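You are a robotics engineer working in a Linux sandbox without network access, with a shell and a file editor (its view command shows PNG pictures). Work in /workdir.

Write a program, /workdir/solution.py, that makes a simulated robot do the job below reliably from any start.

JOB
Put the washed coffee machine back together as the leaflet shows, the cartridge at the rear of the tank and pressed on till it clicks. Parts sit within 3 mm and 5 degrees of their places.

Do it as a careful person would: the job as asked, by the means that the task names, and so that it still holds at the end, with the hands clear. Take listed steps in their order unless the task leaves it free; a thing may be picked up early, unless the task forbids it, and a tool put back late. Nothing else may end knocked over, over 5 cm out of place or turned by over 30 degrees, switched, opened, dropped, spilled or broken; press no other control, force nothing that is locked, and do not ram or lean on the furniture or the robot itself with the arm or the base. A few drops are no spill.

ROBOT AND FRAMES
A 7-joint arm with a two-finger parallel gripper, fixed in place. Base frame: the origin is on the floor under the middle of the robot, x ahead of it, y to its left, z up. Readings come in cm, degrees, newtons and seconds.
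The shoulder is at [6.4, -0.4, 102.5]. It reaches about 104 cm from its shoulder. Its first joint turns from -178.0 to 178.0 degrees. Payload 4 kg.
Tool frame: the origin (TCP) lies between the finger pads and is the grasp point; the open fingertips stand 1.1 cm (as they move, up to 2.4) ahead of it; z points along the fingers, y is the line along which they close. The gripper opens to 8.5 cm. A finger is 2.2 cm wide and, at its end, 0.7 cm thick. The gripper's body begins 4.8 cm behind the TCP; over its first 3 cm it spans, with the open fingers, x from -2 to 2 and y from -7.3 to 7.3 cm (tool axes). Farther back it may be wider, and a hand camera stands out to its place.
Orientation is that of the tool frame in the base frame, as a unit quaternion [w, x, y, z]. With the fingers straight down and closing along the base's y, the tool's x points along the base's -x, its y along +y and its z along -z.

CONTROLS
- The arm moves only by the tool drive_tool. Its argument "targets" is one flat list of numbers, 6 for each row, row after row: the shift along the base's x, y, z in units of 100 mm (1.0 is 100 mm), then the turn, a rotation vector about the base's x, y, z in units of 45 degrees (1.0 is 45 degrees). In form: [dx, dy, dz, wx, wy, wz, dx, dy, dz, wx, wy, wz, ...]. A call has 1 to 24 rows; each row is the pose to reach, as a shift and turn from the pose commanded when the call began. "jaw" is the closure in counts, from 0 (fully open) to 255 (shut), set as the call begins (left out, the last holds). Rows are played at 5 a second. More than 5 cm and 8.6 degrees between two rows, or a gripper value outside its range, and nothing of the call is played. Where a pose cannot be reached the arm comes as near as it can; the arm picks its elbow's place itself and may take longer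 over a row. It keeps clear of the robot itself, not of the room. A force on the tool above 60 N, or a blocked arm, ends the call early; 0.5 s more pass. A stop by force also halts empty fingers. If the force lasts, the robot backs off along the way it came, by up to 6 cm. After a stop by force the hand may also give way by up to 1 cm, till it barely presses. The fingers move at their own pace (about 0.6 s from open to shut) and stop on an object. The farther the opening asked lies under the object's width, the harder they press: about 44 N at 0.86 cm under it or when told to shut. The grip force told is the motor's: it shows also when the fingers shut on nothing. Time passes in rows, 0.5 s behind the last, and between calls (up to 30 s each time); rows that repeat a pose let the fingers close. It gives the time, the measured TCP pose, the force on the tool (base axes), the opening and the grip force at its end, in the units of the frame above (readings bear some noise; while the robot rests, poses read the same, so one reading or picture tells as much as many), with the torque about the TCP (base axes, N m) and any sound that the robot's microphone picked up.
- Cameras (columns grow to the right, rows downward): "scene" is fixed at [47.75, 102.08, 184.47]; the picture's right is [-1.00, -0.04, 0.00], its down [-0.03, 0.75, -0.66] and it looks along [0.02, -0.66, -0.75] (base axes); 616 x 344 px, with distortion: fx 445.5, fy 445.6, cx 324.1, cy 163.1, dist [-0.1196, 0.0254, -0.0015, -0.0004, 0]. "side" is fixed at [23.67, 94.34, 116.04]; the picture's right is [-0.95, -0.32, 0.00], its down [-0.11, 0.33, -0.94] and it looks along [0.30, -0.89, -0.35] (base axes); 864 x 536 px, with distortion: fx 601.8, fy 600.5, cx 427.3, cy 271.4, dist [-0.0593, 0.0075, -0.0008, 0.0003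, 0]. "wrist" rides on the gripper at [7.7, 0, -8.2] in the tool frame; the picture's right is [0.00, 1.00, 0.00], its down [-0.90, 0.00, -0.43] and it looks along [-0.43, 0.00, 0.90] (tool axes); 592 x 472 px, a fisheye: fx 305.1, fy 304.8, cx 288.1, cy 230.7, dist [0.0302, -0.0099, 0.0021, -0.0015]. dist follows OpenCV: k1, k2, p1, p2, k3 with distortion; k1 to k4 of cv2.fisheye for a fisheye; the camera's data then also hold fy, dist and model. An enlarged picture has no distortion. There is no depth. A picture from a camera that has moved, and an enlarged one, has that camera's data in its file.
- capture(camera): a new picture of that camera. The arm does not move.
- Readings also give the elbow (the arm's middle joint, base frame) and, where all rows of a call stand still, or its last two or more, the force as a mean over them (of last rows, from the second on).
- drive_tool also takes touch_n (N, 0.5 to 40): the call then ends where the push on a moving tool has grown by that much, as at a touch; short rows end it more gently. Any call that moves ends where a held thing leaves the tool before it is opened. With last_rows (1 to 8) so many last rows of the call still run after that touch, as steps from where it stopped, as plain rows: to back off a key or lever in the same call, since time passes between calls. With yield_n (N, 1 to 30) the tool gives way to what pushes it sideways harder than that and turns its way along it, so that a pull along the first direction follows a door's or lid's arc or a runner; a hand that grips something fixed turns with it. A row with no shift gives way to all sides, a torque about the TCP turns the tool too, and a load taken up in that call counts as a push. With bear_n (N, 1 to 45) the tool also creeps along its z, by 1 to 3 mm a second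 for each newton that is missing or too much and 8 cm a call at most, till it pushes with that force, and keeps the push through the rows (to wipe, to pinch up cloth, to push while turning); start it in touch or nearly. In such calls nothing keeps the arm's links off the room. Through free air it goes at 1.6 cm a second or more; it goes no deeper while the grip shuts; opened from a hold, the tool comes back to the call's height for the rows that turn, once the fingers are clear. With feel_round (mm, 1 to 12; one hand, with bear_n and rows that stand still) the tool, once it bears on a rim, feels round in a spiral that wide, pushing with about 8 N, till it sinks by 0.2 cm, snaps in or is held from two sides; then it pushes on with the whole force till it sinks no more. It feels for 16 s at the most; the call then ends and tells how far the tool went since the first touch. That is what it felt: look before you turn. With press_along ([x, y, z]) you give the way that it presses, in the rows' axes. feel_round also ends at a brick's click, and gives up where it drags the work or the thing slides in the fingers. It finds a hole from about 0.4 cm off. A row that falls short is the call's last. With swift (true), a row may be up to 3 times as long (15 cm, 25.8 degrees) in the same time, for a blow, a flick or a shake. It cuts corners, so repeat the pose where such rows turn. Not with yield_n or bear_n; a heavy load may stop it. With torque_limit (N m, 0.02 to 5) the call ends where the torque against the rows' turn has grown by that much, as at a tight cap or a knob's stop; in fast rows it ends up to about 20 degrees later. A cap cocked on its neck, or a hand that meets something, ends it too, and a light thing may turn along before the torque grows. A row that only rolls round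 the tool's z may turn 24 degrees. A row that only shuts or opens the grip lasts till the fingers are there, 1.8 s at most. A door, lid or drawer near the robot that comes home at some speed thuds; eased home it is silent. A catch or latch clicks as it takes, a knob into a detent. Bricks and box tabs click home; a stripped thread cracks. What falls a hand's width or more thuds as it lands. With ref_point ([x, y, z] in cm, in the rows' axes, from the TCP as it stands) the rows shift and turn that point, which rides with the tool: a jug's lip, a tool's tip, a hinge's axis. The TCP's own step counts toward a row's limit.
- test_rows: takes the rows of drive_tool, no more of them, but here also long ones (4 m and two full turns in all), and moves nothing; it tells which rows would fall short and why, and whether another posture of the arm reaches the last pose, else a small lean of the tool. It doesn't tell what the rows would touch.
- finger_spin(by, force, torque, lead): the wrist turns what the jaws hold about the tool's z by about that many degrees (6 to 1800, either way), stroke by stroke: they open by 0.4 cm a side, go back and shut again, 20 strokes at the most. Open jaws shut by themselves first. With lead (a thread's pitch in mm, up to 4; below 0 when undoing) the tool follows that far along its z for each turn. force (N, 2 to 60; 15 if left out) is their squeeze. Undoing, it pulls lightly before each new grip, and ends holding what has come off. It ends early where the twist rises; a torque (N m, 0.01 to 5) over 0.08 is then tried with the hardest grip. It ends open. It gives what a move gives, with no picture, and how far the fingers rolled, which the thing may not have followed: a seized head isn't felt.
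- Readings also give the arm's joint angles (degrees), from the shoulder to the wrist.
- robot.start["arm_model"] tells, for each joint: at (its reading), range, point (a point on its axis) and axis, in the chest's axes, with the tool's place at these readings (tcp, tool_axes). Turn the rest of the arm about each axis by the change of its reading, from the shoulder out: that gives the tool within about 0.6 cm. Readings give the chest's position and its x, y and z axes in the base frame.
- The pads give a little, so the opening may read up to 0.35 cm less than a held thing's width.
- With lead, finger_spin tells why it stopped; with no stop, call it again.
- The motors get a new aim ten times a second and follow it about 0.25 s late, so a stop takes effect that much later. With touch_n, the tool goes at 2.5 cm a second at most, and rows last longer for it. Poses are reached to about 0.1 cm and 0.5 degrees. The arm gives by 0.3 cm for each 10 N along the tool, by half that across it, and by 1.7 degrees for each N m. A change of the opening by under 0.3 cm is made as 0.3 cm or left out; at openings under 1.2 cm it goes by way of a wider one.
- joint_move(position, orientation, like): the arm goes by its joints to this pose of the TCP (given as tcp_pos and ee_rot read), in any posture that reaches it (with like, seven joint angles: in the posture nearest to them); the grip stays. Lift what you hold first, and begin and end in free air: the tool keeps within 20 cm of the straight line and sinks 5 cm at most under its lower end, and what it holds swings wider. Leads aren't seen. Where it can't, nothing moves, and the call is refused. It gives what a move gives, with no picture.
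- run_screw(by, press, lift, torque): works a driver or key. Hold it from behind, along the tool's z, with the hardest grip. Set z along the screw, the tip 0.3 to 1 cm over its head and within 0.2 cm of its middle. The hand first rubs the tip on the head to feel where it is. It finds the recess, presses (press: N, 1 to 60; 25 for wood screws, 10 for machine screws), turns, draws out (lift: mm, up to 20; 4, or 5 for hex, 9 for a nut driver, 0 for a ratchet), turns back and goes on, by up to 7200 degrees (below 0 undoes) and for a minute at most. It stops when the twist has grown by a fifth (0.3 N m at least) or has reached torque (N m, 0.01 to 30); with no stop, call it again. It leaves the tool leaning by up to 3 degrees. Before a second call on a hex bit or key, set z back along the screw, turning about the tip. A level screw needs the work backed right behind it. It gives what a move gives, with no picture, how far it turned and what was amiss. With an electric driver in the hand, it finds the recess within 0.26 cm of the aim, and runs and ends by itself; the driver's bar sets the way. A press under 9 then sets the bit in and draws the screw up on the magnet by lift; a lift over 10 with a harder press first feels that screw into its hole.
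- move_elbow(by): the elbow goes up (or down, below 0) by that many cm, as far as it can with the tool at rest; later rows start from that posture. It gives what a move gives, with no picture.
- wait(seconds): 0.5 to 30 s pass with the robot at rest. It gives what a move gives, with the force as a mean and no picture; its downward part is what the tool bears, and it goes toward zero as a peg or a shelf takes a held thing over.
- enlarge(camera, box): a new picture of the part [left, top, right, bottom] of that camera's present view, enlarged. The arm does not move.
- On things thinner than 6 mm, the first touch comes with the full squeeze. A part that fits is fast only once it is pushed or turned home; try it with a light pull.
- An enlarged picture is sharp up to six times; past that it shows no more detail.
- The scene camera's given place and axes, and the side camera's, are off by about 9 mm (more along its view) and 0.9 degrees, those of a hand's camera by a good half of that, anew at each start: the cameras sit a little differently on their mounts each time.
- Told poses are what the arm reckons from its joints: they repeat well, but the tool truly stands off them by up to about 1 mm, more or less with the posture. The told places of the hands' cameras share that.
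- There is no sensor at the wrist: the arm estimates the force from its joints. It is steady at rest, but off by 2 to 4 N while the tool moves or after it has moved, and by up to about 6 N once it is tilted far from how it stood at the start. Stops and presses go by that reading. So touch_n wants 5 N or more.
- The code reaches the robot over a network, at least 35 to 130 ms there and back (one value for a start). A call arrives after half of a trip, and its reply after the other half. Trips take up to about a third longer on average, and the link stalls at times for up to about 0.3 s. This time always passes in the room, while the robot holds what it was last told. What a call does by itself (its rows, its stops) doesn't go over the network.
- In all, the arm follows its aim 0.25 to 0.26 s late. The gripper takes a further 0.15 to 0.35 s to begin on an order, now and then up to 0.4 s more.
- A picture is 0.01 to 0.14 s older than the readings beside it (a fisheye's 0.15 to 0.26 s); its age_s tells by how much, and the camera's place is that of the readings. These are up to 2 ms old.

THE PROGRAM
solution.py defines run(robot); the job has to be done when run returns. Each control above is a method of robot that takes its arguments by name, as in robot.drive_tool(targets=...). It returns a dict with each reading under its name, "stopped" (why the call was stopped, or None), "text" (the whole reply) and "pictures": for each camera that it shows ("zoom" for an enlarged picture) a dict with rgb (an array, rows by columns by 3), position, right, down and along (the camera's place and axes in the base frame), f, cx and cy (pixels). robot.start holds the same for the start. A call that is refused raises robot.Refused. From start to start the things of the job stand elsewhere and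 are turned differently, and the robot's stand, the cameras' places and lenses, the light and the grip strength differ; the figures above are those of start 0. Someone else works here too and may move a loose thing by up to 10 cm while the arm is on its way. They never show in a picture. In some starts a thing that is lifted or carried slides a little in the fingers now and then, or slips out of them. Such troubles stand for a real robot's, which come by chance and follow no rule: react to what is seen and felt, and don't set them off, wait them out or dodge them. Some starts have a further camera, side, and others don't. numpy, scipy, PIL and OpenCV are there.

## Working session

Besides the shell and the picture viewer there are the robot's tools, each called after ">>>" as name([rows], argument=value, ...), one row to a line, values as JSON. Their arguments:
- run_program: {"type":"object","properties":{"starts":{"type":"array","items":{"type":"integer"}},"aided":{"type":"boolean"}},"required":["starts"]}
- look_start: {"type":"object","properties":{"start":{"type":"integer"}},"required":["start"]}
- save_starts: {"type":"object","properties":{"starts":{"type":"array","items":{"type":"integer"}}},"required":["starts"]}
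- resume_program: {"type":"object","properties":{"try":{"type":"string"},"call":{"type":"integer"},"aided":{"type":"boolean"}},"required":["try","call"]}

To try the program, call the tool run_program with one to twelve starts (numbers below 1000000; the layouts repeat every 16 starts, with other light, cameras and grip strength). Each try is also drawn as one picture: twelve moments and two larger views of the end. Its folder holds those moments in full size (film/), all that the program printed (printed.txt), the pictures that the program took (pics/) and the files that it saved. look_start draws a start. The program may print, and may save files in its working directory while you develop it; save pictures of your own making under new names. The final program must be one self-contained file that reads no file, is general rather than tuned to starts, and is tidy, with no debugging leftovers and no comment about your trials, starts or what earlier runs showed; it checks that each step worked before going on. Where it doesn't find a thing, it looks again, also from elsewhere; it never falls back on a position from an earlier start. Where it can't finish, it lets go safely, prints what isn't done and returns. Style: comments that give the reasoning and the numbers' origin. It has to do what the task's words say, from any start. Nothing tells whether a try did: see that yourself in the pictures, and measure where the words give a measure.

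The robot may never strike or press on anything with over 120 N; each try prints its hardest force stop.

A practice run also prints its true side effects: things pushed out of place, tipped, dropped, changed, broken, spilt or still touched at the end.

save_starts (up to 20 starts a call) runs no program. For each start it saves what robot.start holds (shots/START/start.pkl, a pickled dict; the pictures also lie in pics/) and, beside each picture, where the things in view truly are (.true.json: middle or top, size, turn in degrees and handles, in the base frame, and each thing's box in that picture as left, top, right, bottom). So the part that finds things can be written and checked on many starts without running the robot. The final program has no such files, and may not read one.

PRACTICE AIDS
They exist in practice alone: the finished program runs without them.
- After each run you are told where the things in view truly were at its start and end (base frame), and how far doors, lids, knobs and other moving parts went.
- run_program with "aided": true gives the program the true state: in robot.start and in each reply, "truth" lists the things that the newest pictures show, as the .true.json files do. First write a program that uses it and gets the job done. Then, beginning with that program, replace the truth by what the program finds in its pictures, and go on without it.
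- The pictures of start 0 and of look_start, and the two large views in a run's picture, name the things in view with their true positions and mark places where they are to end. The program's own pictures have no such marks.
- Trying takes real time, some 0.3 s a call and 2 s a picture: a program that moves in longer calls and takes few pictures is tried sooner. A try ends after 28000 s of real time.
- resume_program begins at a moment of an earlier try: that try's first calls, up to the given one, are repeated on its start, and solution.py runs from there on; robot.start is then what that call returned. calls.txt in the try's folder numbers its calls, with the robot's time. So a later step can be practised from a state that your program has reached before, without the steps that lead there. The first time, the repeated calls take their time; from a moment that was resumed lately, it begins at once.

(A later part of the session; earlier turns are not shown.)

```bash
cd /workdir && cat src/g_look.py
```

```text
from f_plan import *


# ----------------------------------------------------------------------------------------
# Looking about.
# ----------------------------------------------------------------------------------------
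# A thing that is there shows its colour on half its surface or more.
COLOURED = 0.4
# A push that has grown by this much (N) on the way down means that something is in the way.
BUMP = 12.0


def upright(model, pose):
    """A level frame under a body's middle, to turn it about."""
    return shift(*apply(pose, model.middle)[:2], apply(pose, model.points)[:, 2].min())


def offset(model, a, b, turns=1):
    """How far apart two poses of a model are: its middle (cm) and its turn (degrees)."""
    angle = np.linalg.norm(rotvec(a @ inv(b))) if turns else angle_between(a[:3, 2], b[:3, 2])
    return np.linalg.norm(apply(a, model.middle) - apply(b, model.middle)), angle


class Lookout:
    """Carries the hand about, and keeps the scene true to what the wrist camera shows."""

    def __init__(self, robot):
        self.arm = Arm(robot)
        pictures = robot.start['pictures']
        self.scene = Scene(find_table([pictures['scene'], pictures['wrist']], self.arm.pose[:3, 3]))
        self.camera = Camera(robot, self.arm.pose, self.scene.table)
        # The part in the hand, the tool's pose in its frame, and the width it is held by.
        self.held, self.grip, self.width = None, None, None
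        # Things that have to be looked for, each with the point where it was last.
        self.lost = {}
        # For each part, its poses in the frames of the holders that it may have slipped into.
        self.holders = {name: {} for name in PARTS}
        # The parts whose ends have been told apart, and whether the hand has met something.
        self.ends_told, self.bumped = set(), False

    # ------------------------------------------------------------------ getting about
    def balls(self, opening=None):
        balls = hand_balls(round(opening or self.arm.opening, 1))
        if self.held:
            points = apply(inv(self.grip), PARTS[self.held].model.surface(200)[0])
            balls = np.concatenate([balls, np.column_stack([points, np.full(len(points), 0.1)])])
        return balls

    def in_hand(self):
        return [(PARTS[self.held].model, self.arm.pose @ inv(self.grip))] if self.held else []

    def feel_held(self):
        """Notices by the fingers' opening that the part has slipped out."""
        if self.held and self.arm.opening < max(self.width - 0.6, 0.08):
            (model, pose), name = self.in_hand()[0], self.held
            self.held, self.lost[name] = None, apply(pose, model.middle)
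            raise Trouble(f'the {name} has slipped out of the fingers')

    def travel(self, goal, opening=None, watch=()):
        """Goes up, over and, by feel, down to a pose. Before it goes down it sets the fingers and
        checks that the things in `watch` are still in their places."""
        arm, may_rise = self.arm, True
        hands = [self.balls(width) for width in (np.linspace(arm.opening, opening, 4) if opening else [None])]
        # The arm picks its elbow's place as it rises, so the swing is worked out again up there.
        for rises_left in range(4, -1, -1):
            way = route(arm, self.scene, goal, hands, may_rise and rises_left)
            if way is None:
                self.scene.failed.append(goal)
                arm.glide(shift(0, 0, 2) @ arm.pose if self.held else arm.pose @ shift(0, 0, -2), touch_n=BUMP)
                raise Trouble('there is no free way for the arm')
            up, angles, down = way
            may_rise = arm.play(paced(up)) if len(up) > 1 else arm.swing(angles, down[0])
            self.feel_held()
            if arm.stopped or not (may_rise or len(up) > 1):
                raise self.bump(goal, f'the arm was stopped on its way: {arm.stopped or "out of reach"}')
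            if len(up) == 1:
                break
        if opening:
            arm.open_to(opening)
            if arm.opening > opening + 0.4:
                arm.open_to(arm.opening + 1)
                raise self.bump(goal, 'there is something between the fingers')
        if watch:
            self.confirm(watch)
        if not arm.play([*paced(down), goal] if len(down) > 1 else [goal], touch_n=BUMP):
            self.feel_held()
            arm.glide(shift(0, 0, 2) @ arm.pose)
            raise self.bump(goal, 'the hand met something on its way down')
        self.feel_held()

    def bump(self, goal, message):
        """The trouble of a hand that didn't get to its goal. Things near it are then in doubt."""
        self.scene.failed.append(goal)
        self.bumped = True
        for name, pose in self.scene.poses.items():
            if name not in self.scene.bases and np.linalg.norm((pose - self.arm.pose)[:2, 3]) < 25:
                self.lose(name)
        return Trouble(message)

    def view(self, middle, radius):
        return self.camera.view(self.arm.pose, self.arm.opening, middle, radius)

    def look_from(self, target, distance, radius, cost):
        """A view of a target from the best place at that distance; `cost` rates poses and lines of sight."""
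        opening = None if self.held else FULL_OPENING
        for distance in distance + np.arange(0, 25, 6):
            poses, strain, sights = viewpoints(self.arm, self.scene, self.camera, target, distance, self.balls(opening))
            around = placed(poses, self.balls(opening))
            low = np.max(self.scene.safe_height(around) - around @ [0, 0, 1, -1], -1, initial=0)
            if len(poses):
                best = np.argmin(strain + cost(poses, sights) + low)
                self.travel(poses[best], opening if self.arm.opening < 8 else None)
                return self.view(target, radius)
        raise Trouble('there is no place to look from')

    def look_down(self, target, distance, radius):
        return self.look_from(target, distance, radius, lambda poses, sights: angle_between(sights, -Z) / 20)

    def look_round(self, target, distance, radius, count):
        """Views from sides, and with turns of the hand, that differ as much as they can."""
        views = []

        def sameness(poses, sights):
            cost = angle_between(sights, -Z) / 40
            if views:
                sides = np.min([angle_between(sights, target - view.pose[:3, 3]) for view in views], 0)
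                turns = np.min([angle_between(poses[:, :3, 1], view.tool[:3, 1]) for view in views], 0)
                cost = cost - 2.5 * (np.minimum(sides / 40, 1) + np.minimum(turns / 70, 1))
            return cost

        for _ in range(count):
            views.append(self.look_from(target, distance, radius, sameness))
        return views

    def sweep(self, depth=-9):
        """Five views along the table, that far behind its middle line, and one towards its back."""
        table = self.scene.table
        start = np.sign(apply(inv(table), self.arm.pose[:3, 3])[0] or 1)
        shots = [((start * x, depth, 0), 54, 28, -Z) for x in (44, 22, 0, -22, -44)] + [((5, 15, 8), 62, 45, (0, 0.6, -0.8))]
        return [self.look_from(apply(table, target), distance, radius, lambda poses, sights: (
            angle_between(sights, table[:3, :3] @ way) / 12 + angle_between(poses[:, :3, 1], table[:3, 0]) / 40))
            for target, distance, radius, way in shots]

    # ------------------------------------------------------------------ finding things
    def guess(self, name, pose=None, loose=1.0):
        """A thing, with what is in it, as it may have moved on the table or in its holder."""
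        scene, model = self.scene, PARTS[name].model
        known = scene.poses.get(name, pose)
        pose = known if pose is None else pose
        bodies = [(model, pose)] + [(body, pose @ inv(known) @ place) for body, place in scene.bodies(scene.group(name)[1:])]
        if scene.bases.get(name) == 'block':
            return Guess(bodies, [0.2, 0.2, 0.02, 4, 4, 20 * bool(PARTS[name].turns)], shift(apply(pose, 1.4 * Z)))
        if name in scene.bases:
            return Guess(bodies, [0.3, 0.3, 0.3, 3, 3, 5 * bool(PARTS[name].turns)], upright(model, pose))
        # The scoop may lie with its bowl on the block's foot, 0.4 cm up.
        tilt = [0.25, 3, 3] if name == 'scoop' else [0, 0, 0]
        return Guess(bodies, [loose, loose, *tilt, min(8, 50 / model.reach) * loose], upright(model, pose))

    def others(self, name):
        """The bodies that may hide a thing."""
        groups = [part for thing in (name, *self.lost) for part in self.scene.group(thing)]
        return self.scene.bodies(without=groups) + self.in_hand()

    def proof(self, views, guess, others):
        """How much speaks for a fitted guess: 0 unless a view has most of it, and its edges and
        colour are there; else the more, the more of its edges are."""
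        model, pose = guess.bodies[0]
        points = apply(pose, model.surface(60)[0])
        if (guess.support < SURE or max(view.shows(points).mean() for view in views) < 0.6
                or colour_support(views, guess.bodies[0], others + guess.bodies[1:]) < COLOURED):
            return 0
        return (guess.support - SEEN) * np.sqrt(guess.count)

    def find(self, name, views, around, radius, rests):
        """Searches the views for a thing on the table, and enters it in the scene if it is there."""
        scene, part, others = self.scene, PARTS[name], self.others(name)
        model, tried, most, best = part.model, [], 0, None
        for rough in search(views, part, rests, around, radius, scene.table):
            points = apply(rough, model.surface(60)[0])
            if any(np.less(offset(model, rough, other, part.turns), (1.2, 15)).all() for other in tried) or any(
                    np.mean(body.distance(apply(inv(place), points)) < 0) > 0.2 for body, place in others):
                continue
            # The block's ends differ only by what stands in it.
            for pose in rough @ (part.likenesses() if scene.group(name)[1:] else np.eye(4)[None]):
                guess = self.guess(name, pose)
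                # A fit that is half way there is given more steps.
                for _ in range(3):
                    before = guess.support
                    fit(views, [guess], others, max(0.9, model.reach / 18))
                    if not max(0.33, before + 0.03) < guess.support < 0.7:
                        break
                proof = self.proof(views, guess, others)
                if proof > most:
                    most, best = proof, guess.pose
            tried += [rough, guess.pose]
            if len(tried) >= (8 if most else 24):
                break
        if most:
            scene.move(name, best @ inv(scene.poses.setdefault(name, best)))
            self.lost.pop(name, None)
            self.ends_told.discard(name)
        return bool(most)

    def find_in_holder(self, name, views):
        """Checks whether a part is in a place that it was taken from or was being put into."""
        scene = self.scene
        for base, place in self.holders[name].items():
            scene.poses[name], scene.bases[name] = scene.poses[base] @ place, base
            others = self.others(name)
            guess = refine(views, self.guess(name), others, 0.5)
            if self.proof(views, guess, others):
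                scene.poses[name] = guess.pose
                del self.lost[name]
                return True
            scene.remove(name)
        return False

    def tell_ends(self, name):
        """Looks at the mark of a part whose ends are much alike, and turns its pose round if need be:
        the tank's white spigot is lighter than its floor, the outlet's nozzle redder than its socket."""
        model, pose = self.scene.bodies([name])[0]
        channel, clear = {'white': (0, 0.15), 'red': (1, 0.1)}[PARTS[name].mark]
        points, face = model.surface(4000)
        marked = np.flatnonzero(model.colours[face] == PARTS[name].mark)
        points, face = points[marked], face[marked]
        flip = shift(model.middle) @ turn(Z, 180) @ shift(-model.middle)
        middle, distance, eyes = apply(pose, model.middle), 28, []

        def visible(eye, pose):
            local = apply(inv(pose), eye)
            seen = (model.normals[face] @ unit(local - points.mean(0)) > 0.2) & ~model.hides(local, points)
            for body, place in self.others(name):
                seen &= ~body.hides(apply(inv(place), eye), apply(inv(place) @ pose, points))
            return seen

        def hidden(poses, sights):
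            ways, index = np.unique(np.round(sights, 2), axis=0, return_inverse=True)
            counts = np.array([min(visible(middle - distance * way, pose @ end).sum() for end in (np.eye(4), flip))
                               for way in ways])
            again = sum(angle_between(sights, middle - eye) < 15 for eye in eyes)
            return 6 * (1 - counts / max(counts.max(), 1))[index] + 3 * again

        for _ in range(3):
            view = self.look_from(middle, distance, model.reach + 2, hidden)
            eyes.append(view.pose[:3, 3])
            self.refit(name, [view])
            tones_seen = []
            for end in (self.scene.poses[name], self.scene.poses[name] @ flip):
                spots = apply(end, points[visible(eyes[-1], end)])
                spots = spots[view.shows(spots)]
                tones_seen.append(sample(view.tone, view.pixels(spots)[None])[0, :, channel].mean() if len(spots) else np.nan)
            if abs(tones_seen[0] - tones_seen[1]) > clear:
                self.scene.poses[name] = self.scene.poses[name] @ (flip if tones_seen[0] < tones_seen[1] else np.eye(4))
                self.ends_told.add(name)
                return
        raise Trouble(f"the ends of the {name} can't be told apart")

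    def refit(self, name, views, spread=0.6):
        """Corrects a thing's pose by these views; tells how far it was off (cm)."""
        guess, before = refine(views, self.guess(name, loose=0.5), self.others(name), spread), self.scene.poses[name]
        if guess.support < SEEN:
            self.lose(name)
            raise Trouble(f'the {name} is not where it was')
        self.scene.move(name, guess.motion)
        far, angle = offset(PARTS[name].model, before, guess.pose, PARTS[name].turns)
        return far + np.radians(angle) * PARTS[name].model.reach

    def lose(self, name):
        """Marks a thing as lost, and for a part in a holder that one too."""
        scene = self.scene
        for thing in filter(None, (scene.bases.get(name), name)):
            self.lost[thing] = apply(scene.poses[thing], PARTS[thing].model.middle)

    def confirm(self, names):
        """Checks, from where the hand is, those of these things that it has well in view."""
        for name in dict.fromkeys(self.scene.bases.get(name, name) for name in names):
            model, pose = self.scene.bodies([name])[0]
            middle = apply(pose, model.middle)
            local = apply(inv(self.arm.pose @ self.camera.on_tool), middle)
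            if angle_between(local, Z) < 40 and self.refit(name, [self.view(middle, model.reach + 3)], 0.8) > 1.2:
                raise Trouble(f'the {name} has been moved')

    def survey(self):
        """Finds all the things, and with them how the camera sits on its mount."""
        scene, middle = self.scene, self.scene.table[:3, 3]
        scene.poses, scene.bases, self.lost = {}, {}, {}
        views = self.sweep()
        for name in ('leaflet', 'machine'):
            if not self.find(name, views, middle, 70, PARTS[name].rests[:1]):
                self.lost[name] = middle
        self.find_lost()
        close = self.calibrate()
        # The pipe and the tube dry in the block, and are looked for as one with it.
        scene.poses.update(block=np.eye(4), pipe=BLOCK_HOLES['pipe'], tube=BLOCK_HOLES['tube'])
        scene.bases.update(pipe='block', tube='block')
        for name in ['block'] + [name for name in ORDER if name not in scene.bases]:
            if not self.find(name, views, middle, 70, PARTS[name].rests[:1]):
                self.lost[name] = middle
        # All the things together, seen from near and far, give the mount more exactly still.
        names = [name for name in scene.poses if name not in (*scene.bases, *self.lost)]
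        guesses = [self.guess(name, loose=0.5) for name in names]
        fit(views + close, guesses, [], 0.25, calibrate=True)
        for name, guess in zip(names, guesses):
            scene.move(name, guess.motion)
        scene.table[2, 3] = scene.poses['machine'][2, 3]
        edges = Guess([(TABLE_TOP, scene.table)], [2, 2, 0, 0, 0, 2], scene.table)
        fit(views, [edges], scene.bodies(), 2.0)
        if edges.support > SEEN:
            scene.table[:] = edges.pose

    def calibrate(self):
        """Fits the camera's mount to five views of the machine, and returns these."""
        scene = self.scene
        for _ in range(3):
            views = self.look_round(apply(scene.poses['machine'], 8 * Z), 36, 17, 5)
            guess = Guess(scene.bodies(['machine']), [1, 1, 0, 0, 0, 3], scene.poses['machine'])
            fit(views, [guess], [], 0.8, calibrate=True)
            # Had it been moved in between, no one pose would suit nearly all of its edges.
            if guess.support > 0.7:
                scene.table[2, 3] = guess.pose[2, 3]
                scene.poses['machine'] = guess.pose
                return views
            self.camera.mount = np.eye(4)
            self.lost['machine'] = guess.pose[:3, 3]
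            self.find_lost()
        raise Trouble("the machine's pictures don't agree with each other")

    def find_lost(self):
        """Looks for each lost thing round its last place, from two sides, then all over the table."""
        scene = self.scene
        while self.lost:
            name, around = next(iter(self.lost.items()))
            if name in scene.bases:
                around, base = scene.poses[name][:3, 3], scene.bases[name]
                self.holders[name][base] = inv(scene.poses[base]) @ scene.remove(name)
            around, rests = np.r_[around[:2], scene.height], PARTS[name].rests
            views = [self.look_down(around, 38 + PARTS[name].model.reach, 16 + PARTS[name].model.reach)]
            if self.find_in_holder(name, views) or self.find(name, views, around, 14, rests):
                continue
            views = self.look_round(around, 44, 24, 2)
            if self.find_in_holder(name, views) or self.find(name, views, around, 20, rests):
                continue
            if not any(self.find(name, self.sweep(depth), scene.table[:3, 3], 70, rests) for depth in (-14, 6)):
                del self.lost[name]
                scene.remove(name)
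                if name != 'leaflet':
                    raise Missing(f'the {name} is nowhere to be seen')
```

```bash
cd /workdir && cat src/h_job.py
```

```text
from g_look import *


# ----------------------------------------------------------------------------------------
# The job.
# ----------------------------------------------------------------------------------------
# The force reading is off by up to 4 N in motion, so a touch counts from this much (N) on.
TOUCH = 7.0
# Steps of a quarter centimetre (cm a row): the arm runs on by one and a quarter after a touch, 10 N.
CREEP = 0.25
# A part waits this far (cm) over the rim of its seat while the camera lines it up.
HOVER = 1.2
# The job allows 0.3 cm and 5 degrees; this leaves room for the camera's error.
WITHIN = (0.21, 3.7)


class Job(Lookout):
    def __init__(self, robot):
        super().__init__(robot)
        self.surveyed = self.reviewed = self.clicked = False
        # For each part in the machine that has been checked: whether it sits well.
        self.checked = {}
        # How often each part has missed its seat, and how often it has been set right there.
        self.misses, self.mends = dict.fromkeys(ORDER, 0), dict.fromkeys(ORDER, 0)

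    # ------------------------------------------------------------------ seats
    def in_machine(self, name):
        return self.scene.bases.get(name) == 'machine'

    def seat(self, name):
        """Where a part is to go: its place in the machine, moved as its carrier stands off its own."""
        poses, part = self.scene.poses, PARTS[name]
        pose = poses['machine'] @ part.seat
        if not self.in_machine(part.carrier):
            return pose
        carrier = PARTS[part.carrier]
        entry = apply(part.seat, part.rim * Z)
        origin = apply(poses[part.carrier] @ inv(carrier.seat), entry) if carrier.turns else apply(
            poses[part.carrier], (0, 0, entry[2] - carrier.seat[2, 3]))
        towards = poses[part.carrier if carrier.turns else 'machine'][:3, 0]
        if name == 'outlet arm':
            towards = apply(poses['basket lid'], 3.7 * Z) - origin
        return shift(*origin[:2], pose[2, 3]) @ turn(Z, heading(towards))

    def target(self, name):
        """Where a part is to end: if it has the room, half way from its carrier's middle to its own
        place in the machine, so that the two parts' errors don't add up."""
        return line(self.seat(name), self.scene.poses['machine'] @ PARTS[name].seat, 3)[int(PARTS[name].loose)]

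    def station_pose(self, name, station):
        if station.base == 'block':
            return self.scene.poses['block'] @ inv(station.planner.block) @ station.pose
        return self.seat(name) if station.base else station.pose

    def settle(self, name, views):
        """Measures where a seated part stands, within the play that its seat leaves it."""
        part = PARTS[name]
        seat = self.scene.poses['machine'] @ self.holders[name]['machine']
        far, lean, spin = part.play
        guess = refine(views, Guess([(part.model, seat)], [far, far, 0, lean, lean, spin * bool(part.turns)], seat),
                       self.others(name), 0.3)
        moved = inv(seat) @ guess.pose
        if guess.support > SURE and np.all(np.abs(np.r_[moved[:3, 3], rotvec(moved)]) < 2 * guess.give + 0.1):
            self.scene.poses[name] = guess.pose
            return guess.support
        return 0

    # ------------------------------------------------------------------ the part in the hand
    def refit_held(self, view):
        """Corrects how the part sits in the hand. The pads centre it between them; it can only
        slide along them and swing about the line along which they close. The camera sees a slide
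        towards itself poorly, so the part is taken to have stayed unless it clearly hasn't."""
        (model, pose), pads = self.in_hand()[0], self.arm.pose @ shift(0, 0, fingertip(self.arm.opening) - 0.6)
        others = self.scene.bodies()
        best = Guess([(model, pose)], [0.03, 0.03, 0.03, 0.3, 0.5, 0.4], pads)
        fit([view], [best], others, 0.1)
        for drop, swing in itertools.product((0, 0.6), (0, -8, 8, -18, 18)):
            start = shift(0, 0, -drop) @ pads @ turn(Y, swing) @ inv(pads) @ pose
            guess = Guess([(model, start)], [0.2, 0.04, 0.2, 1, 3, 1.5], pads)
            fit([view], [guess], others, 0.35)
            if guess.support > best.support + 0.04:
                best = guess
            if best.support > 0.65:
                break
        if best.support > 0.35:
            self.grip = inv(best.pose) @ self.arm.pose
        return best.support

    # ------------------------------------------------------------------ taking
    def grasp(self, name):
        """Shuts the fingers on a part; returns the station that it is at."""
        arm, scene, model = self.arm, self.scene, PARTS[name].model
        station, pose, tool, width, grip = Planner(arm, scene, name).next_step(self.seat(name))
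        aim = inv(scene.poses[name]) @ tool
        try:
            self.travel(tool @ shift(0, 0, -station.approach), opened(width, station.gap), [name, 'machine'])
        except Trouble:
            scene.failed.append(tool)
            raise
        # It is looked at twice more on the way in, as it may be moved at any time.
        for back in (2.5, 0):
            middle = apply(scene.poses[name], model.middle)
            if self.refit(name, [self.view(middle, model.reach + 1.5)], 0.5) > 1.0:
                raise Trouble(f'the {name} has been moved')
            goal = scene.poses[name] @ aim
            beside = goal @ shift(0, 0, (inv(goal) @ arm.pose)[2, 3])
            rows = [*paced(line(arm.pose, beside, 2), 0.4), *paced(line(beside, goal @ shift(0, 0, -back), 2), 0.45)]
            arm.play(rows + rows[-1:], touch_n=TOUCH)
            short = -(inv(goal) @ arm.pose)[2, 3] - back
            if short > 0.3:
                arm.glide(goal @ shift(0, 0, -station.approach))
                raise self.bump(tool, f'the fingers met something {short:.1f} cm short of the {name}')
        arm.open_to(max(width - 1.2, 0))
        if not -0.45 < arm.opening - width < 0.35 or arm.opening < 0.08:
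            felt = arm.opening
            self.let_go(width, station)
            self.lose(name)
            scene.failed.append(tool)
            raise Trouble(f'the fingers shut to {felt:.1f} cm on the {name}, not to {width:.1f}')
        # The pads centre the part between them, but along them it stays where it was seen.
        miss = inv(goal) @ arm.pose
        self.grip, self.width = grip @ shift(miss[:3, 3] * [1, 0, 1]) @ turn(Y, rotvec(miss)[1]), arm.opening
        return station

    def take(self, name):
        arm, scene, model = self.arm, self.scene, PARTS[name].model
        if PARTS[name].mark and name not in self.ends_told and name not in scene.bases:
            self.tell_ends(name)
        station = self.grasp(name)
        if station.base == 'block':
            self.holders[name]['block'] = inv(scene.poses['block']) @ scene.poses[name]
        scene.remove(name)
        self.held, start = name, arm.pose
        # The heaviest part weighs a few newtons; a pull far over that means that it is caught.
        arm.glide(shift(0, 0, station.depth + HOVER) @ start, 1.0, **({'touch_n': 20} if station.base else {}))
        self.feel_held()
        if arm.stopped:
            arm.glide(start, 0.5, touch_n=BUMP)
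            self.lost[name] = apply(self.in_hand()[0][1], model.middle)
            self.let_go(self.width, station)
            raise self.bump(start, f'the {name} is caught')
        self.refit_held(self.view(apply(self.in_hand()[0][1], model.middle), model.reach + 1))

    def let_go(self, width, station):
        """Opens the fingers and draws them back along their length."""
        self.arm.open_to(opened(width, station.gap) + 0.1)
        self.held = None
        self.arm.glide(self.arm.pose @ shift(0, 0, -station.approach), 1.0)

    # ------------------------------------------------------------------ putting
    def put(self, name, to_seat):
        """Brings the held part to its seat, or to the next place on its way there."""
        arm, scene, width = self.arm, self.scene, self.width
        station, pose, tool, _, _ = Planner(arm, scene, name, (self.grip, width)).next_step(self.seat(name), to_seat)
        fall = (pose - station.pose)[2, 3]
        likeness, roll = inv(station.pose) @ shift(0, 0, -fall) @ pose, inv(pose @ self.grip) @ tool

        def tool_at(height):
            return shift(0, 0, height) @ self.station_pose(name, station) @ likeness @ self.grip @ roll

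        hover = station.depth + HOVER
        if station.base:
            self.holders[name][station.base] = inv(scene.poses[station.base]) @ station.pose @ likeness
        try:
            self.travel(tool_at(hover), watch=[station.base or 'machine'])
        except Trouble:
            scene.failed.append(tool)
            raise
        for _ in range(3):
            self.line_up(name, station)
            miss = inv(tool_at(hover)) @ arm.pose
            far, angle = np.linalg.norm(miss[:3, 3]), np.linalg.norm(rotvec(miss))
            if far > 2 or angle > 12:
                raise Trouble(f'the {name} is {far:.1f} cm and {angle:.0f} degrees off its line')
            arm.glide(tool_at(hover), 0.5)
            if far < 0.3 and angle < 1.5:
                break
        clicks, pressed_on = arm.clicks, name == 'cartridge' and station.base == 'machine'
        left = self.lower(name, station, tool_at, fall)
        if left or (pressed_on and not self.press(clicks)):
            self.misses[name] += 1
            arm.glide(tool_at(hover), 1.0, touch_n=20)
            message = f'the {name} stops {left:.1f} cm short' if left else "the cartridge doesn't click"
            raise Trouble(message) if station.base else self.bump(tool, message)
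        self.held, scene.poses[name] = None, self.station_pose(name, station) @ likeness
        if station.base:
            self.holders[name][station.base] = inv(scene.poses[station.base]) @ scene.poses[name]
            scene.bases[name] = station.base
        if pressed_on:
            self.straighten()
        self.let_go(width, station)
        if station.base != 'machine':
            model, pose = scene.bodies([name])[0]
            self.refit(name, [self.view(apply(pose, model.middle), model.reach + 2)])

    def line_up(self, name, station):
        """Measures the part in the hand and what it is to go into, in one picture."""
        model, pose = self.in_hand()[0]
        entry = apply(self.station_pose(name, station), station.depth * Z)
        view = self.view((entry + apply(pose, model.middle)) / 2, max(model.reach + 2, 7))
        if self.refit_held(view) < 0.35 and station.base:
            self.misses[name] += 1
            raise Trouble(f"the {name} isn't seen where it was in the hand")
        if station.base:
            self.refit(station.base, [view], 0.35)
        if station.base == 'machine':
            for guide in (PARTS[name].carrier, {'tank lid': 'pipe', 'outlet arm': 'basket lid'}.get(name)):
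                if self.in_machine(guide):
                    self.settle(guide, [view])

    def lower(self, name, station, tool_at, fall):
        """Lowers the part by feel, and feels round where it stops on a rim. Returns how far short
        it stays, 0 if it is home."""
        arm, part, seating = self.arm, PARTS[name], station.base == 'machine'
        lead, aside = np.zeros(3), np.zeros(3)
        if name == 'tank lid' and seating:
            # The pipe may lean by half a centimetre; the lid's hole fetches it and sets it upright.
            lead[:2] = (apply(self.scene.poses['pipe'], 11.7 * Z) - self.seat(name)[:3, 3])[:2]
        if fall > 1 and self.misses[name]:
            # Feeling round would take the hand deeper than there is room, so each new try aims a little aside.
            aside = 0.2 * radial(137.5 * self.misses[name])
        near = fall + min(part.rim / 2, 0.5)
        way = [shift(aside + lead * np.clip((height - 1.0) / 0.8, 0, 1)) @ tool_at(height)
               for height in np.r_[np.arange((arm.pose - tool_at(0))[2, 3], near, -CREEP), near]]
        if arm.play(way, touch_n=TOUCH):
            # The last millimetres go slowly, and only as far past the seat as its height may be wrong:
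            # a firm push would shake the parts under this one out of place.
            end = shift(aside) @ tool_at(fall or (-0.2 if seating else -0.5))
            end = self.target(name) @ inv(self.seat(name)) @ end if seating else end
            arm.play([*line(way[-1], end, 8), end], touch_n=TOUCH)
        # Home and stuck are told apart a good half of the way up the rim; the cartridge has its last 0.8 cm pressed.
        slack = 0.3 if fall else min(0.6 * part.rim, 0.7) if seating else 1.0
        slack += 0.8 * (name == 'cartridge' and seating)
        for reach in (4, 7, None):
            self.feel_held()
            left = (arm.pose - tool_at(fall))[2, 3]
            if left < slack:
                return 0
            if reach is None or fall > 1 or not station.base:
                return left
            arm.bear(9, feel_round=reach)

    def press(self, clicks):
        """Presses the cartridge on, step by step up to the 45 N of the hardest push fit, till it
        clicks. Half way it feels round, as it may stand on the spigot's edge."""
        arm, top = self.arm, self.arm.pose[2, 3]
        for force in (12, 17, 22, 27, 33, 39, 45):
            # Sinking by twice the spigot's height, the hand can only be sliding down the handle.
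            if arm.clicks > clicks or top - arm.pose[2, 3] > 1.7:
                break
            arm.bear(force, **({'feel_round': 4} if force == 33 else {}))
        arm.bear(5)
        self.clicked = arm.clicks > clicks
        return self.clicked

    def straighten(self):
        """The cartridge rocks on its spigot and stays as it is left, so its top is moved over its foot."""
        for _ in range(4):
            self.settle('cartridge', [self.view(apply(self.scene.poses['cartridge'], 7.5 * Z), 3.5)])
            lean = 8.7 * self.scene.poses['cartridge'][:3, 2] * [1, 1, 0]
            if np.linalg.norm(lean) < 0.15:
                break
            self.arm.glide(shift(-lean) @ self.arm.pose, 0.3, touch_n=BUMP)
            self.scene.poses['cartridge'] = self.seat('cartridge')

    # ------------------------------------------------------------------ checking
    def measure(self, name, views):
        """Fits a part in the machine both as seated and as lying anyhow; keeps the better pose.
        Returns its support and whether it is in its place."""
        part, scene = PARTS[name], self.scene
        support = self.settle(name, views)
        free = refine(views, self.guess(name), self.others(name), 0.5)
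        # With more freedom a fit always does a little better, the more so the fewer edges it has.
        if free.support > max(support + 0.05 + 8 / (free.count + 10), SEEN):
            support, scene.poses[name] = free.support, free.pose
        far, angle = min((offset(part.model, scene.poses[name], self.target(name) @ likeness, part.turns)
                          for likeness in part.likenesses()), key=lambda off: off[1])
        # The pipe and the scoop lean in their sockets, which moves their middles by 0.2 cm.
        return support, far < WITHIN[0] + 0.2 * (name in ('pipe', 'scoop')) and angle < WITHIN[1]

    def sits(self, name):
        """Whether a part sits well: by a look from where the hand is or, in doubt, from all round."""
        model, pose = self.scene.bodies([name])[0]
        support, placed_well = self.measure(name, [self.view(apply(pose, model.middle), model.reach + 2)])
        if support < GOOD or not placed_well:
            views = self.look_round(apply(pose, model.middle + model.half * Z), 26, model.reach + 4, 3)
            self.refit('machine', views)
            support, placed_well = self.measure(name, views)
        if support < SEEN:
            self.lose(name)
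            raise Trouble(f'the {name} is not in its seat')
        return placed_well and (name != 'cartridge' or self.clicked)

    def review(self):
        """Looks the machine over from three sides, for parts that have come out of place."""
        views = self.look_round(apply(self.scene.poses['machine'], 13 * Z), 34, 17, 3)
        self.refit('machine', views)
        for name in filter(self.in_machine, ORDER):
            body = self.scene.bodies([name])[0]
            # A part that is mostly covered by now can't be judged again.
            if sum(len(view.edges(body, self.others(name))['points']) for view in views) > 150:
                support, self.checked[name] = self.measure(name, views)
                if support < SEEN:
                    self.lose(name)
        self.bumped = False

    # ------------------------------------------------------------------ the steps
    def step(self):
        """Does the next thing that is to be done; tells whether there was one."""
        if not self.surveyed:
            self.survey()
            self.surveyed = True
        self.find_lost()
        self.checked = {name: well for name, well in self.checked.items() if self.in_machine(name)}
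        name = next((name for name in ORDER if name not in self.checked), None)
        if self.checked and (self.bumped or not (name or self.reviewed)):
            self.review()
            self.reviewed = not name
        elif self.held:
            # After two misses the part is set down and taken again, for a grip that is known exactly.
            again = self.misses[self.held] % 3 == 2
            self.misses[self.held] += again
            self.put(self.held, to_seat=self.held == name and not again)
        elif name is None:
            return False
        elif not self.in_machine(name):
            self.take(name)
        elif (well := self.sits(name)) or self.mends[name] >= 2:
            self.checked[name] = well
        else:
            self.mends[name] += 1
            print(f"The {name} doesn't sit well and is set right.")
            if name == 'cartridge' and self.clicked:
                station = self.grasp(name)
                self.straighten()
                self.let_go(self.width, station)
            else:
                self.take(name)
        return True

    def work(self):
        """Takes step after step. Each part is allowed eight troubles, and thirty steps in all."""
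        troubles, steps = collections.Counter(), collections.Counter()
        while True:
            stage = len(self.checked)
            steps[stage] += 1
            if steps[stage] > 30 or troubles[stage] > 8:
                raise Trouble('trying again is of no use')
            try:
                if not self.step():
                    return
            except Missing:
                raise
            except Trouble as trouble:
                print(f'Trying again: {trouble}.')
                troubles[stage] += 1

    def stand_down(self):
        """Sets down what is in the hand and lifts the hand clear."""
        arm = self.arm
        with contextlib.suppress(Trouble):
            if self.held:
                self.put(self.held, to_seat=False)
        with contextlib.suppress(Trouble):
            if self.held:
                # With no better place to be reached, it goes on whatever is under it.
                arm.glide(shift(0, 0, self.scene.height - arm.pose[2, 3]) @ arm.pose, 2 * CREEP, touch_n=TOUCH)
                arm.open_to(opened(self.width))
            arm.play(paced(arm.rise(arm.pose, 12)), touch_n=BUMP)


def run(robot):
    job = Job(robot)
    try:
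        job.work()
    except Trouble as trouble:
        print(f'Stopping: {trouble}.')
        job.stand_down()
    open_steps = [name for name in ORDER if not job.checked.get(name)]
    print(f'Not done: {", ".join(open_steps)}.' if open_steps else 'The coffee machine is together again.')
```

```bash
cd /workdir && ls runs | tail -20 && cat dev/t_plan.py dev/t_route.py dev/spy.py && cat lg dv
```

```text
015_start5
015_start6
015_start7
015_start9
016_start0
016_start1
016_start13
016_start2
016_start3
016_start4
016_start7
016_start9
017_start10
017_start11
017_start12
017_start14
017_start15
017_start5
017_start6
017_start8
from data import *
from f_plan import *
class R: pass
def setup(s, move=None):
    r=R(); r.start=pickle.load(open(f'/workdir/shots/{s}/start.pkl','rb')); arm=Arm(r)
    pics=r.start['pictures']; scene=Scene(find_table([pics['scene'],pics['wrist']],arm.pose[:3,3]))
    scene.poses=start_truth(s); scene.bases={'pipe':'block','tube':'block'}
    scene.poses.setdefault('leaflet', scene.table@shift(22,20,0))
    if move is not None: scene.poses['machine']=shift(*move[:2],0)@scene.poses['machine']@turn(Z,move[2])
    return arm,scene
def describe(pl):
    out=[]
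    for st,g in pl.path:
        w=st.cost[:,g].argmin(); T=st.tool(w,g)
        out.append(f"{st.base or 't'}[{angle_between(T[:3,2],-Z):.0f}{'r%d'%st.ways[w][1] if st.ways[w][1] else ''}{'f%.1f'%st.ways[w][2] if st.ways[w][2] else ''} c{st.cost[w,g]:.1f}]")
    gs=[g for _,g in pl.path[::2]]
    return ' '.join(out)+' grips '+' '.join(f'z{apply(pl.grips[g],(0,0,2))[2]:.1f}a{heading(pl.grips[g][:3,1]):.0f}w{pl.widths[g]:.1f}/c{pl.costs[g]:.1f}' for g in gs)
if __name__=='__main__':
    t=time.time(); print({n:len(grips(n)[0]) for n in ORDER}, time.time()-t)
    for s in map(int,sys.argv[1:]):
        arm,scene=setup(s); print('=====',s,[n for n in PARTS if n not in scene.poses])
        for n in ORDER:
            if n not in scene.poses: continue
            t=time.time(); seat=scene.poses['machine']@PARTS[n].seat
            pl=Planner(arm,scene,n)
            try: pl.next_step(seat); print(f'  {n:11s} {pl.total:5.1f} {time.time()-t:4.1f}s',describe(pl))
            except Trouble as e: print('  FAIL',e,round(time.time()-t,1))
            scene.remove(n); scene.poses[n]=seat; scene.bases[n]='machine'
from show import *
from h_job import *
class R: pass
def job_at(run,n,what=None):
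    d=loadrun(run); st=[s for s in d['shots'] if s['kind']=='state' and s['n']==n and (what is None or s['what']==what)][0]
    r=R(); r.start=d['start']; job=Job(r); job.scene.poses={k:frame(p[:3,3],*p[:3,:3].T) for k,p in st['poses'].items()}; job.scene.bases=st['bases']; job.scene.table[:]=st['table']; job.camera.mount=st['mount']
    job.held,job.grip,job.width,job.lost=st['held'],st['grip'],st['width'],st['lost']; vars(job).update(st['extra'])
    job.arm.pose,job.arm.angles,job.arm.opening=st['tool'],st['angles'],st['opening']
    return job
if __name__=='__main__':
    job=job_at('015_start1',113); arm,scene=job.arm,job.scene
    pl=Planner(arm,scene,'cartridge',(job.grip,job.width)); station,pose,tool,_,_=pl.next_step(job.seat('cartridge'))
    goal=shift(0,0,1.2)@tool; print(goal, arm.posture(goal), arm.posture(arm.pose))
    balls=job.balls()
    lowest=[np.min(placed(p,balls)@[0,0,1,-1]) for p in (arm.pose,goal)]
    for height in scene.height+np.arange(14.5,52,6):
        up,down=(arm.rise(p,height-low) for p,low in zip((arm.pose,goal),lowest))
        angles=np.linspace(arm.angles_for(up[-1],arm.angles[4]),arm.angles_for(down[-1],arm.posture(goal)[3]),41); over=arm.forward(angles)
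        print(height,[scene.clearance(arm_balls(arm,l,balls)).min().round(2) for l in (up,over,down)], down[-1][:3,3], over[:,2,3].min())
        if height<90: print(scene.clearance(arm_balls(arm,down,balls)), down[:,:3,3])
import pickle, time as _time, traceback
np.set_printoptions(suppress=True, precision=2, linewidth=200)
class Spy:
    def __init__(s, r):
        s.r = r; s.start = r.start; s.Refused = r.Refused; s.n = 0; s.t = r.start.get('time_s', 0)
        s.things = {t['name']: t for t in r.start.get('truth', []) or []}; s.fresh = set(); s.log = open('log.txt', 'w'); s.depth = 0
    def say(s, *a):
        _print(f'[{s.n:4d} {s.t:6.1f}]', ' ' * s.depth + ' '.join(str(x) for x in a), file=s.log, flush=True)
    def __getattr__(s, k):
        f = getattr(s.r, k)
        def g(**kw):
            try: rep = f(**kw)
            except Exception as e:
                s.n += 1; s.say('REFUSED', k, e); raise
            s.n += 1; s.t = rep.get('time_s', s.t)
            if rep.get('truth') and k in ('enlarge', 'capture'):
                s.fresh = {t['name'] for t in rep['truth']}
                for t in rep['truth']: s.things[t['name']] = t
            if k not in ('enlarge', 'capture'):
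                o = {a: b for a, b in kw.items() if a not in ('targets', 'position', 'orientation', 'like')}
                snd = [(a, b) for a, b in rep.items() if 'sound' in a or 'hear' in a]
                s.say('.', k[:5], len(kw.get('targets', [])) // 6, o or '', np.array(rep['tcp_pos']), 'F', np.array(rep.get('mean force', rep['contact_force'])), 'w', rep['gripper_width'],
                      'q', np.round(rep['joint angles']).astype(int), rep['stopped'] or '', snd or '')
                if rep.get('heard') and rep['heard'] != 'snap': print('HEARD', s.n, rep['heard'], JOB.held)
            return rep
        return g
SPY = None; JOB = None; SHOTS = []
def errors(names):
    out = []
    tp = truth_poses([t for n, t in SPY.things.items() if n in SPY.fresh])
    for n in names:
        pose = JOB.in_hand()[0][1] if n == JOB.held else JOB.scene.poses.get(n)
        if pose is None or n not in tp or n in ('leaflet', 'block'): continue
        m = PARTS[n].model; t = [t for t in SPY.things.values() if TRUTH_NAMES.get(t['name']) == n][0]
        d = apply(pose, m.middle + (n == 'machine') * np.array([0, 0.2, -0.125])) - t['centre']; k = PARTS[n].turns
        yaw = (heading(pose[:3, 0]) - t['yaw'] + 180 / k) % (360 / k) - 180 / k if k else 0
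        out.append(f"{n}: d{d} yaw {yaw:.1f} tilt {angle_between(pose[:3, 2], Z):.1f}/{t.get('tilt', 0)}")
    return '; '.join(out)
def state():
    return dict(poses={k: v.copy() for k, v in JOB.scene.poses.items()}, bases=dict(JOB.scene.bases), table=JOB.scene.table.copy(), mount=JOB.camera.mount.copy(), held=JOB.held, grip=JOB.grip,
                width=JOB.width, lost=dict(JOB.lost), n=SPY.n, t=SPY.t, tool=JOB.arm.pose, angles=JOB.arm.angles, opening=JOB.arm.opening,
                extra={k: copy.deepcopy(v) for k, v in vars(JOB).items() if k not in ('arm', 'scene', 'camera', 'held', 'grip', 'width', 'lost')}, things=dict(SPY.things), fresh=set(SPY.fresh))
def traced(cls, name, after=None, keep=False):
    f = getattr(cls, name)
    def g(self, *a, **kw):
        SPY.say('>', name, *[x for x in a if isinstance(x, str)]); SPY.depth += 1; t = _time.process_time()
        if keep: SHOTS.append(dict(kind='state', what=name, args=[x for x in a if isinstance(x, str)], **state()))
        try: r = f(self, *a, **kw)
        except Exception as e:
            SPY.depth -= 1; SPY.say('<!', name, repr(e)); raise
        SPY.depth -= 1
        if after: SPY.say('<', name, after(self, r, *a), f'({_time.process_time() - t:.1f}s)')
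        return r
    setattr(cls, name, g)
def describe(pl):
    out = []
    for st, g in pl.path:
        w = st.cost[:, g].argmin(); T = st.tool(w, g)
        out.append(f"{st.base or 't'}[{angle_between(T[:3,2],-Z):.0f}{'r%d'%st.ways[w][1] if st.ways[w][1] else ''}{'f%.1f'%st.ways[w][2] if st.ways[w][2] else ''} c{st.cost[w,g]:.1f}]")
    gs = [g for _, g in pl.path[::2]]
    return ' '.join(out) + ' grips ' + ' '.join(f'{apply(pl.grips[g],(0,0,fingertip(pl.widths[g])))}a{heading(pl.grips[g][:3,1]):.0f}w{pl.widths[g]:.1f}/c{pl.costs[g]:.1f}' for g in gs)
_fit = fit
def fit(views, guesses, others, *a, **kw):
    before = [g.pose.copy() for g in guesses]
    _fit(views, guesses, others, *a, **kw)
    names = {id(p.model): n for n, p in PARTS.items()}
    for g, b in zip(guesses, before):
        m = g.bodies[0][0]
        SPY.say('fit', names.get(id(m)), f'sup {g.support:.2f} n {g.count} moved', apply(g.pose, m.middle) - apply(b, m.middle), rotvec(g.pose @ inv(b)))
_view = Camera.view
def view(self, *a):
    v = _view(self, *a)
    if SHOTS and 'after' not in SHOTS[-1]: pass
    SHOTS.append(dict(state(), kind='view', jpg=cv2.imencode('.png', v.rgb)[1], told=v.told, f=v.f, centre=v.centre))
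    SPY.say('view', SPY.n); return v
Camera.view = view
_init = Job.__init__
def init(self, robot):
    global JOB
    JOB = self; _init(self, robot)
Job.__init__ = init
traced(Planner, 'next_step', lambda s, r, *a: describe(s))
traced(Job, 'survey', lambda s, r: 'mount ' + str(s.camera.mount[:3, 3]) + str(rotvec(s.camera.mount)) + f' h {s.scene.height:.2f} lost {list(s.lost)}')
for _n in ('take', 'put'): traced(Job, _n, lambda s, r, n, *a: errors([n, 'machine']), True)
for _n in ('refit', 'line_up', 'measure', 'sits', 'tell_ends', 'find', 'find_in_holder', 'settle'): traced(Job, _n, lambda s, r, n, *a: f'{r} ' + errors(dict.fromkeys([n, PARTS[n].carrier] if s.held == n else [n])))
traced(Job, 'refit_held', lambda s, r, *a: f'{r} ' + errors([s.held]))
for _n in ('lower', 'press'): traced(Job, _n, lambda s, r, *a: r)
for _n in ('travel', 'calibrate', 'let_go', 'review', 'straighten'): traced(Job, _n)
def verdict():
    """true end places against the seats (needs aided)"""
    if not SPY.things: return ''
    for cam in ('wrist', 'scene'): SPY.capture(camera=cam)
    T = {TRUTH_NAMES.get(k): t for k, t in SPY.things.items()}
    m = T['machine']; M = shift(m['centre']) @ turn(Z, m['yaw']) @ shift(-PARTS['machine'].model.middle - [0, 0.2, -0.125]); out = []
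    for n in ORDER:
        p = PARTS[n]; t = T.get(n)
        if t is None: out.append(n + ' ?'); continue
        d = apply(inv(M), t['centre']) - apply(p.seat, p.model.middle); k = p.turns
        yaw = (t['yaw'] - m['yaw'] + 180 / k) % (360 / k) - 180 / k if k else 0
        if np.linalg.norm(d) > 0.22 or abs(yaw) > 2.5 or t.get('tilt', 0) > 2: out.append(f"{n} {d} yaw {yaw:.0f} tilt {t.get('tilt')}")
    return 'OFF: ' + '; '.join(out)
_print = print
def print(*a):
    if SPY: SPY.say('PRINT', *a)
    _print(f'[{SPY.n}]' if SPY else '', *a)
_run = run
def run(robot):
    global SPY
    SPY = Spy(robot)
    try:
        if 'RESUME' in globals():
            first = pickle.loads(RESUME); SPY.start = first['start']; st = first['state']; SPY.n = st['n']; SPY.things = st['things']
            def survey(self):
                self.arm.note(SPY.drive_tool(targets=[0.0] * 6)); self.scene.poses, self.scene.bases = st['poses'], st['bases']; self.scene.table[:] = st['table']; self.camera.mount = st['mount']
                self.held, self.grip, self.width, self.lost = st['held'], st['grip'], st['width'], st['lost']; vars(self).update(st['extra'])
            Job.survey = survey
        _run(SPY)
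    except Exception:
        SPY.say(traceback.format_exc()); print(traceback.format_exc()[-400:])
    finally:
        if JOB is not None and hasattr(JOB, 'lost'): SHOTS.append(dict(kind='state', what='end', args=[], **state()))
        pickle.dump(dict(shots=SHOTS, start={k: v for k, v in SPY.start.items()}), open('shots.pkl', 'wb'))
        try: print(verdict())
        except Exception as e: print('verdict', repr(e))
        print('calls', SPY.n, 'time', SPY.t, 'cpu', round(_time.process_time()))
#!/bin/sh
# lg RUN FROM TO [pattern to drop] : log lines between these calls
awk -v a=$2 -v b=$3 '{n=substr($0,2,4)+0; if (n>=a && n<=b) print}' /workdir/runs/$1/log.txt | grep -Ev "${4:-^$}" | sed 's/stopped in row \([0-9]*\): the force on the tool changed.*/TOUCH@\1/; s/  */ /g' | cut -c1-${W:-190}
#!/bin/sh
cd /workdir && python3 build.py dev/truthpose.py dev/spy.py
```

```bash
cd /workdir && W=200 ./lg 017_start15 395 470 'fit |view|< refit |< settle' | head -60
```

```text
(no output)
```

```bash
cd /workdir && tail -30 runs/017_start15/log.txt | cut -c1-220; cat runs/017_start15/printed.txt; cat dev/show.py
```

```text
[ 354  765.5] > take scoop
[ 354  765.5]  > next_step
[ 354  765.5]  <! next_step Trouble('no grip gets the scoop to its place')
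[ 354  765.5] <! take Trouble('no grip gets the scoop to its place')
[ 354  765.5] PRINT Trying again: no grip gets the scoop to its place.
[ 354  765.5] > take scoop
[ 354  765.5]  > next_step
[ 354  765.5]  <! next_step Trouble('no grip gets the scoop to its place')
[ 354  765.5] <! take Trouble('no grip gets the scoop to its place')
[ 354  765.5] PRINT Trying again: no grip gets the scoop to its place.
[ 354  765.5] > take scoop
[ 354  765.5]  > next_step
[ 354  765.5]  <! next_step Trouble('no grip gets the scoop to its place')
[ 354  765.5] <! take Trouble('no grip gets the scoop to its place')
[ 354  765.5] PRINT Trying again: no grip gets the scoop to its place.
[ 354  765.5] > take scoop
[ 354  765.5]  > next_step
[ 354  765.5]  <! next_step Trouble('no grip gets the scoop to its place')
[ 354  765.5] <! take Trouble('no grip gets the scoop to its place')
[ 354  765.5] PRINT Trying again: no grip gets the scoop to its place.
[ 354  765.5] > take scoop
[ 354  765.5]  > next_step
[ 354  765.5]  <! next_step Trouble('no grip gets the scoop to its place')
[ 354  765.5] <! take Trouble('no grip gets the scoop to its place')
[ 354  765.5] PRINT Trying again: no grip gets the scoop to its place.
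[ 354  765.5] PRINT Stopping: trying again is of no use.
[ 355  801.1] . drive 5 {'touch_n': 12.0} [ 81.95  16.36 111.27] F [ 2.2 -0.7 -1.8] w 2.97 q [12 50  0 25 -1 76  2]  
[ 355  801.1] PRINT Not done: scoop, outlet arm.
[ 357  801.1] PRINT OFF: scoop [-36.55   7.52  -6.4 ] yaw -48 tilt 90; outlet arm [-23.69  -9.15 -21.9 ] yaw -97 tilt 0
[ 357  801.1] PRINT calls 357 time 801.1 cpu 278
[354] Trying again: no grip gets the scoop to its place.
[354] Trying again: no grip gets the scoop to its place.
[354] Trying again: no grip gets the scoop to its place.
[354] Trying again: no grip gets the scoop to its place.
[354] Trying again: no grip gets the scoop to its place.
[354] Trying again: no grip gets the scoop to its place.
[354] Trying again: no grip gets the scoop to its place.
[354] Trying again: no grip gets the scoop to its place.
[354] Trying again: no grip gets the scoop to its place.
[354] Stopping: trying again is of no use.
[355] Not done: scoop, outlet arm.
[357] OFF: scoop [-36.55   7.52  -6.4 ] yaw -48 tilt 90; outlet arm [-23.69  -9.15 -21.9 ] yaw -97 tilt 0
[357] calls 357 time 801.1 cpu 278
"""show.py RUN n1 n2 ... : views (by call number) with the scene as believed just after them"""
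from data import *
import argparse
ap=argparse.ArgumentParser(); ap.add_argument('run'); ap.add_argument('n',nargs='+'); ap.add_argument('-c',type=int,default=3); ap.add_argument('-s',type=int,default=500); ap.add_argument('-b',action='store_true'); ap.add_argument('-p',action='store_true')
def loadrun(run):
    run=glob.glob(f'/workdir/runs/{run}*')[0] if not os.path.isdir(f'/workdir/runs/{run}') else f'/workdir/runs/{run}'
    return pickle.load(open(run+'/shots.pkl','rb'))
def getview(d,n):
    i=[k for k,s in enumerate(d['shots']) if s['kind']=='view' and s['n']==n][0]; s=d['shots'][i]; nx=d['shots'][min(i+1,len(d['shots'])-1)]
    cam=Cam(); cam.table=nx['table']; cam.mount=nx['mount']
    return mkview(dict(s,rgb=cv2.imdecode(s['jpg'],1)),cam),s,nx
def bodies_of(st,tool):
    b=[(PARTS[k].model,p) for k,p in st['poses'].items()]
    if st['held']: b.append((PARTS[st['held']].model,tool@inv(st['grip'])))
    return b
if __name__=='__main__':
    a=ap.parse_args(); d=loadrun(a.run); ns=[]
    for x in a.n:
        if '-' in x: lo,hi=map(int,x.split('-')); ns+=[s['n'] for s in d['shots'] if s['kind']=='view' and lo<=s['n']<=hi]
        else: ns.append(int(x))
    ims=[]
    for n in ns:
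        v,s,nx=getview(d,n); st=s if a.b or nx['held']!=s['held'] else nx
        b=[x for x in bodies_of(st,v.tool) if v.nears(x)]
        im=draw(v,[] if a.p else b,size=a.s); cv2.putText(im,str(n),(5,20),0,.6,(255,255,0),2); ims.append(im)
    sheet(ims,min(a.c,len(ims)))
```

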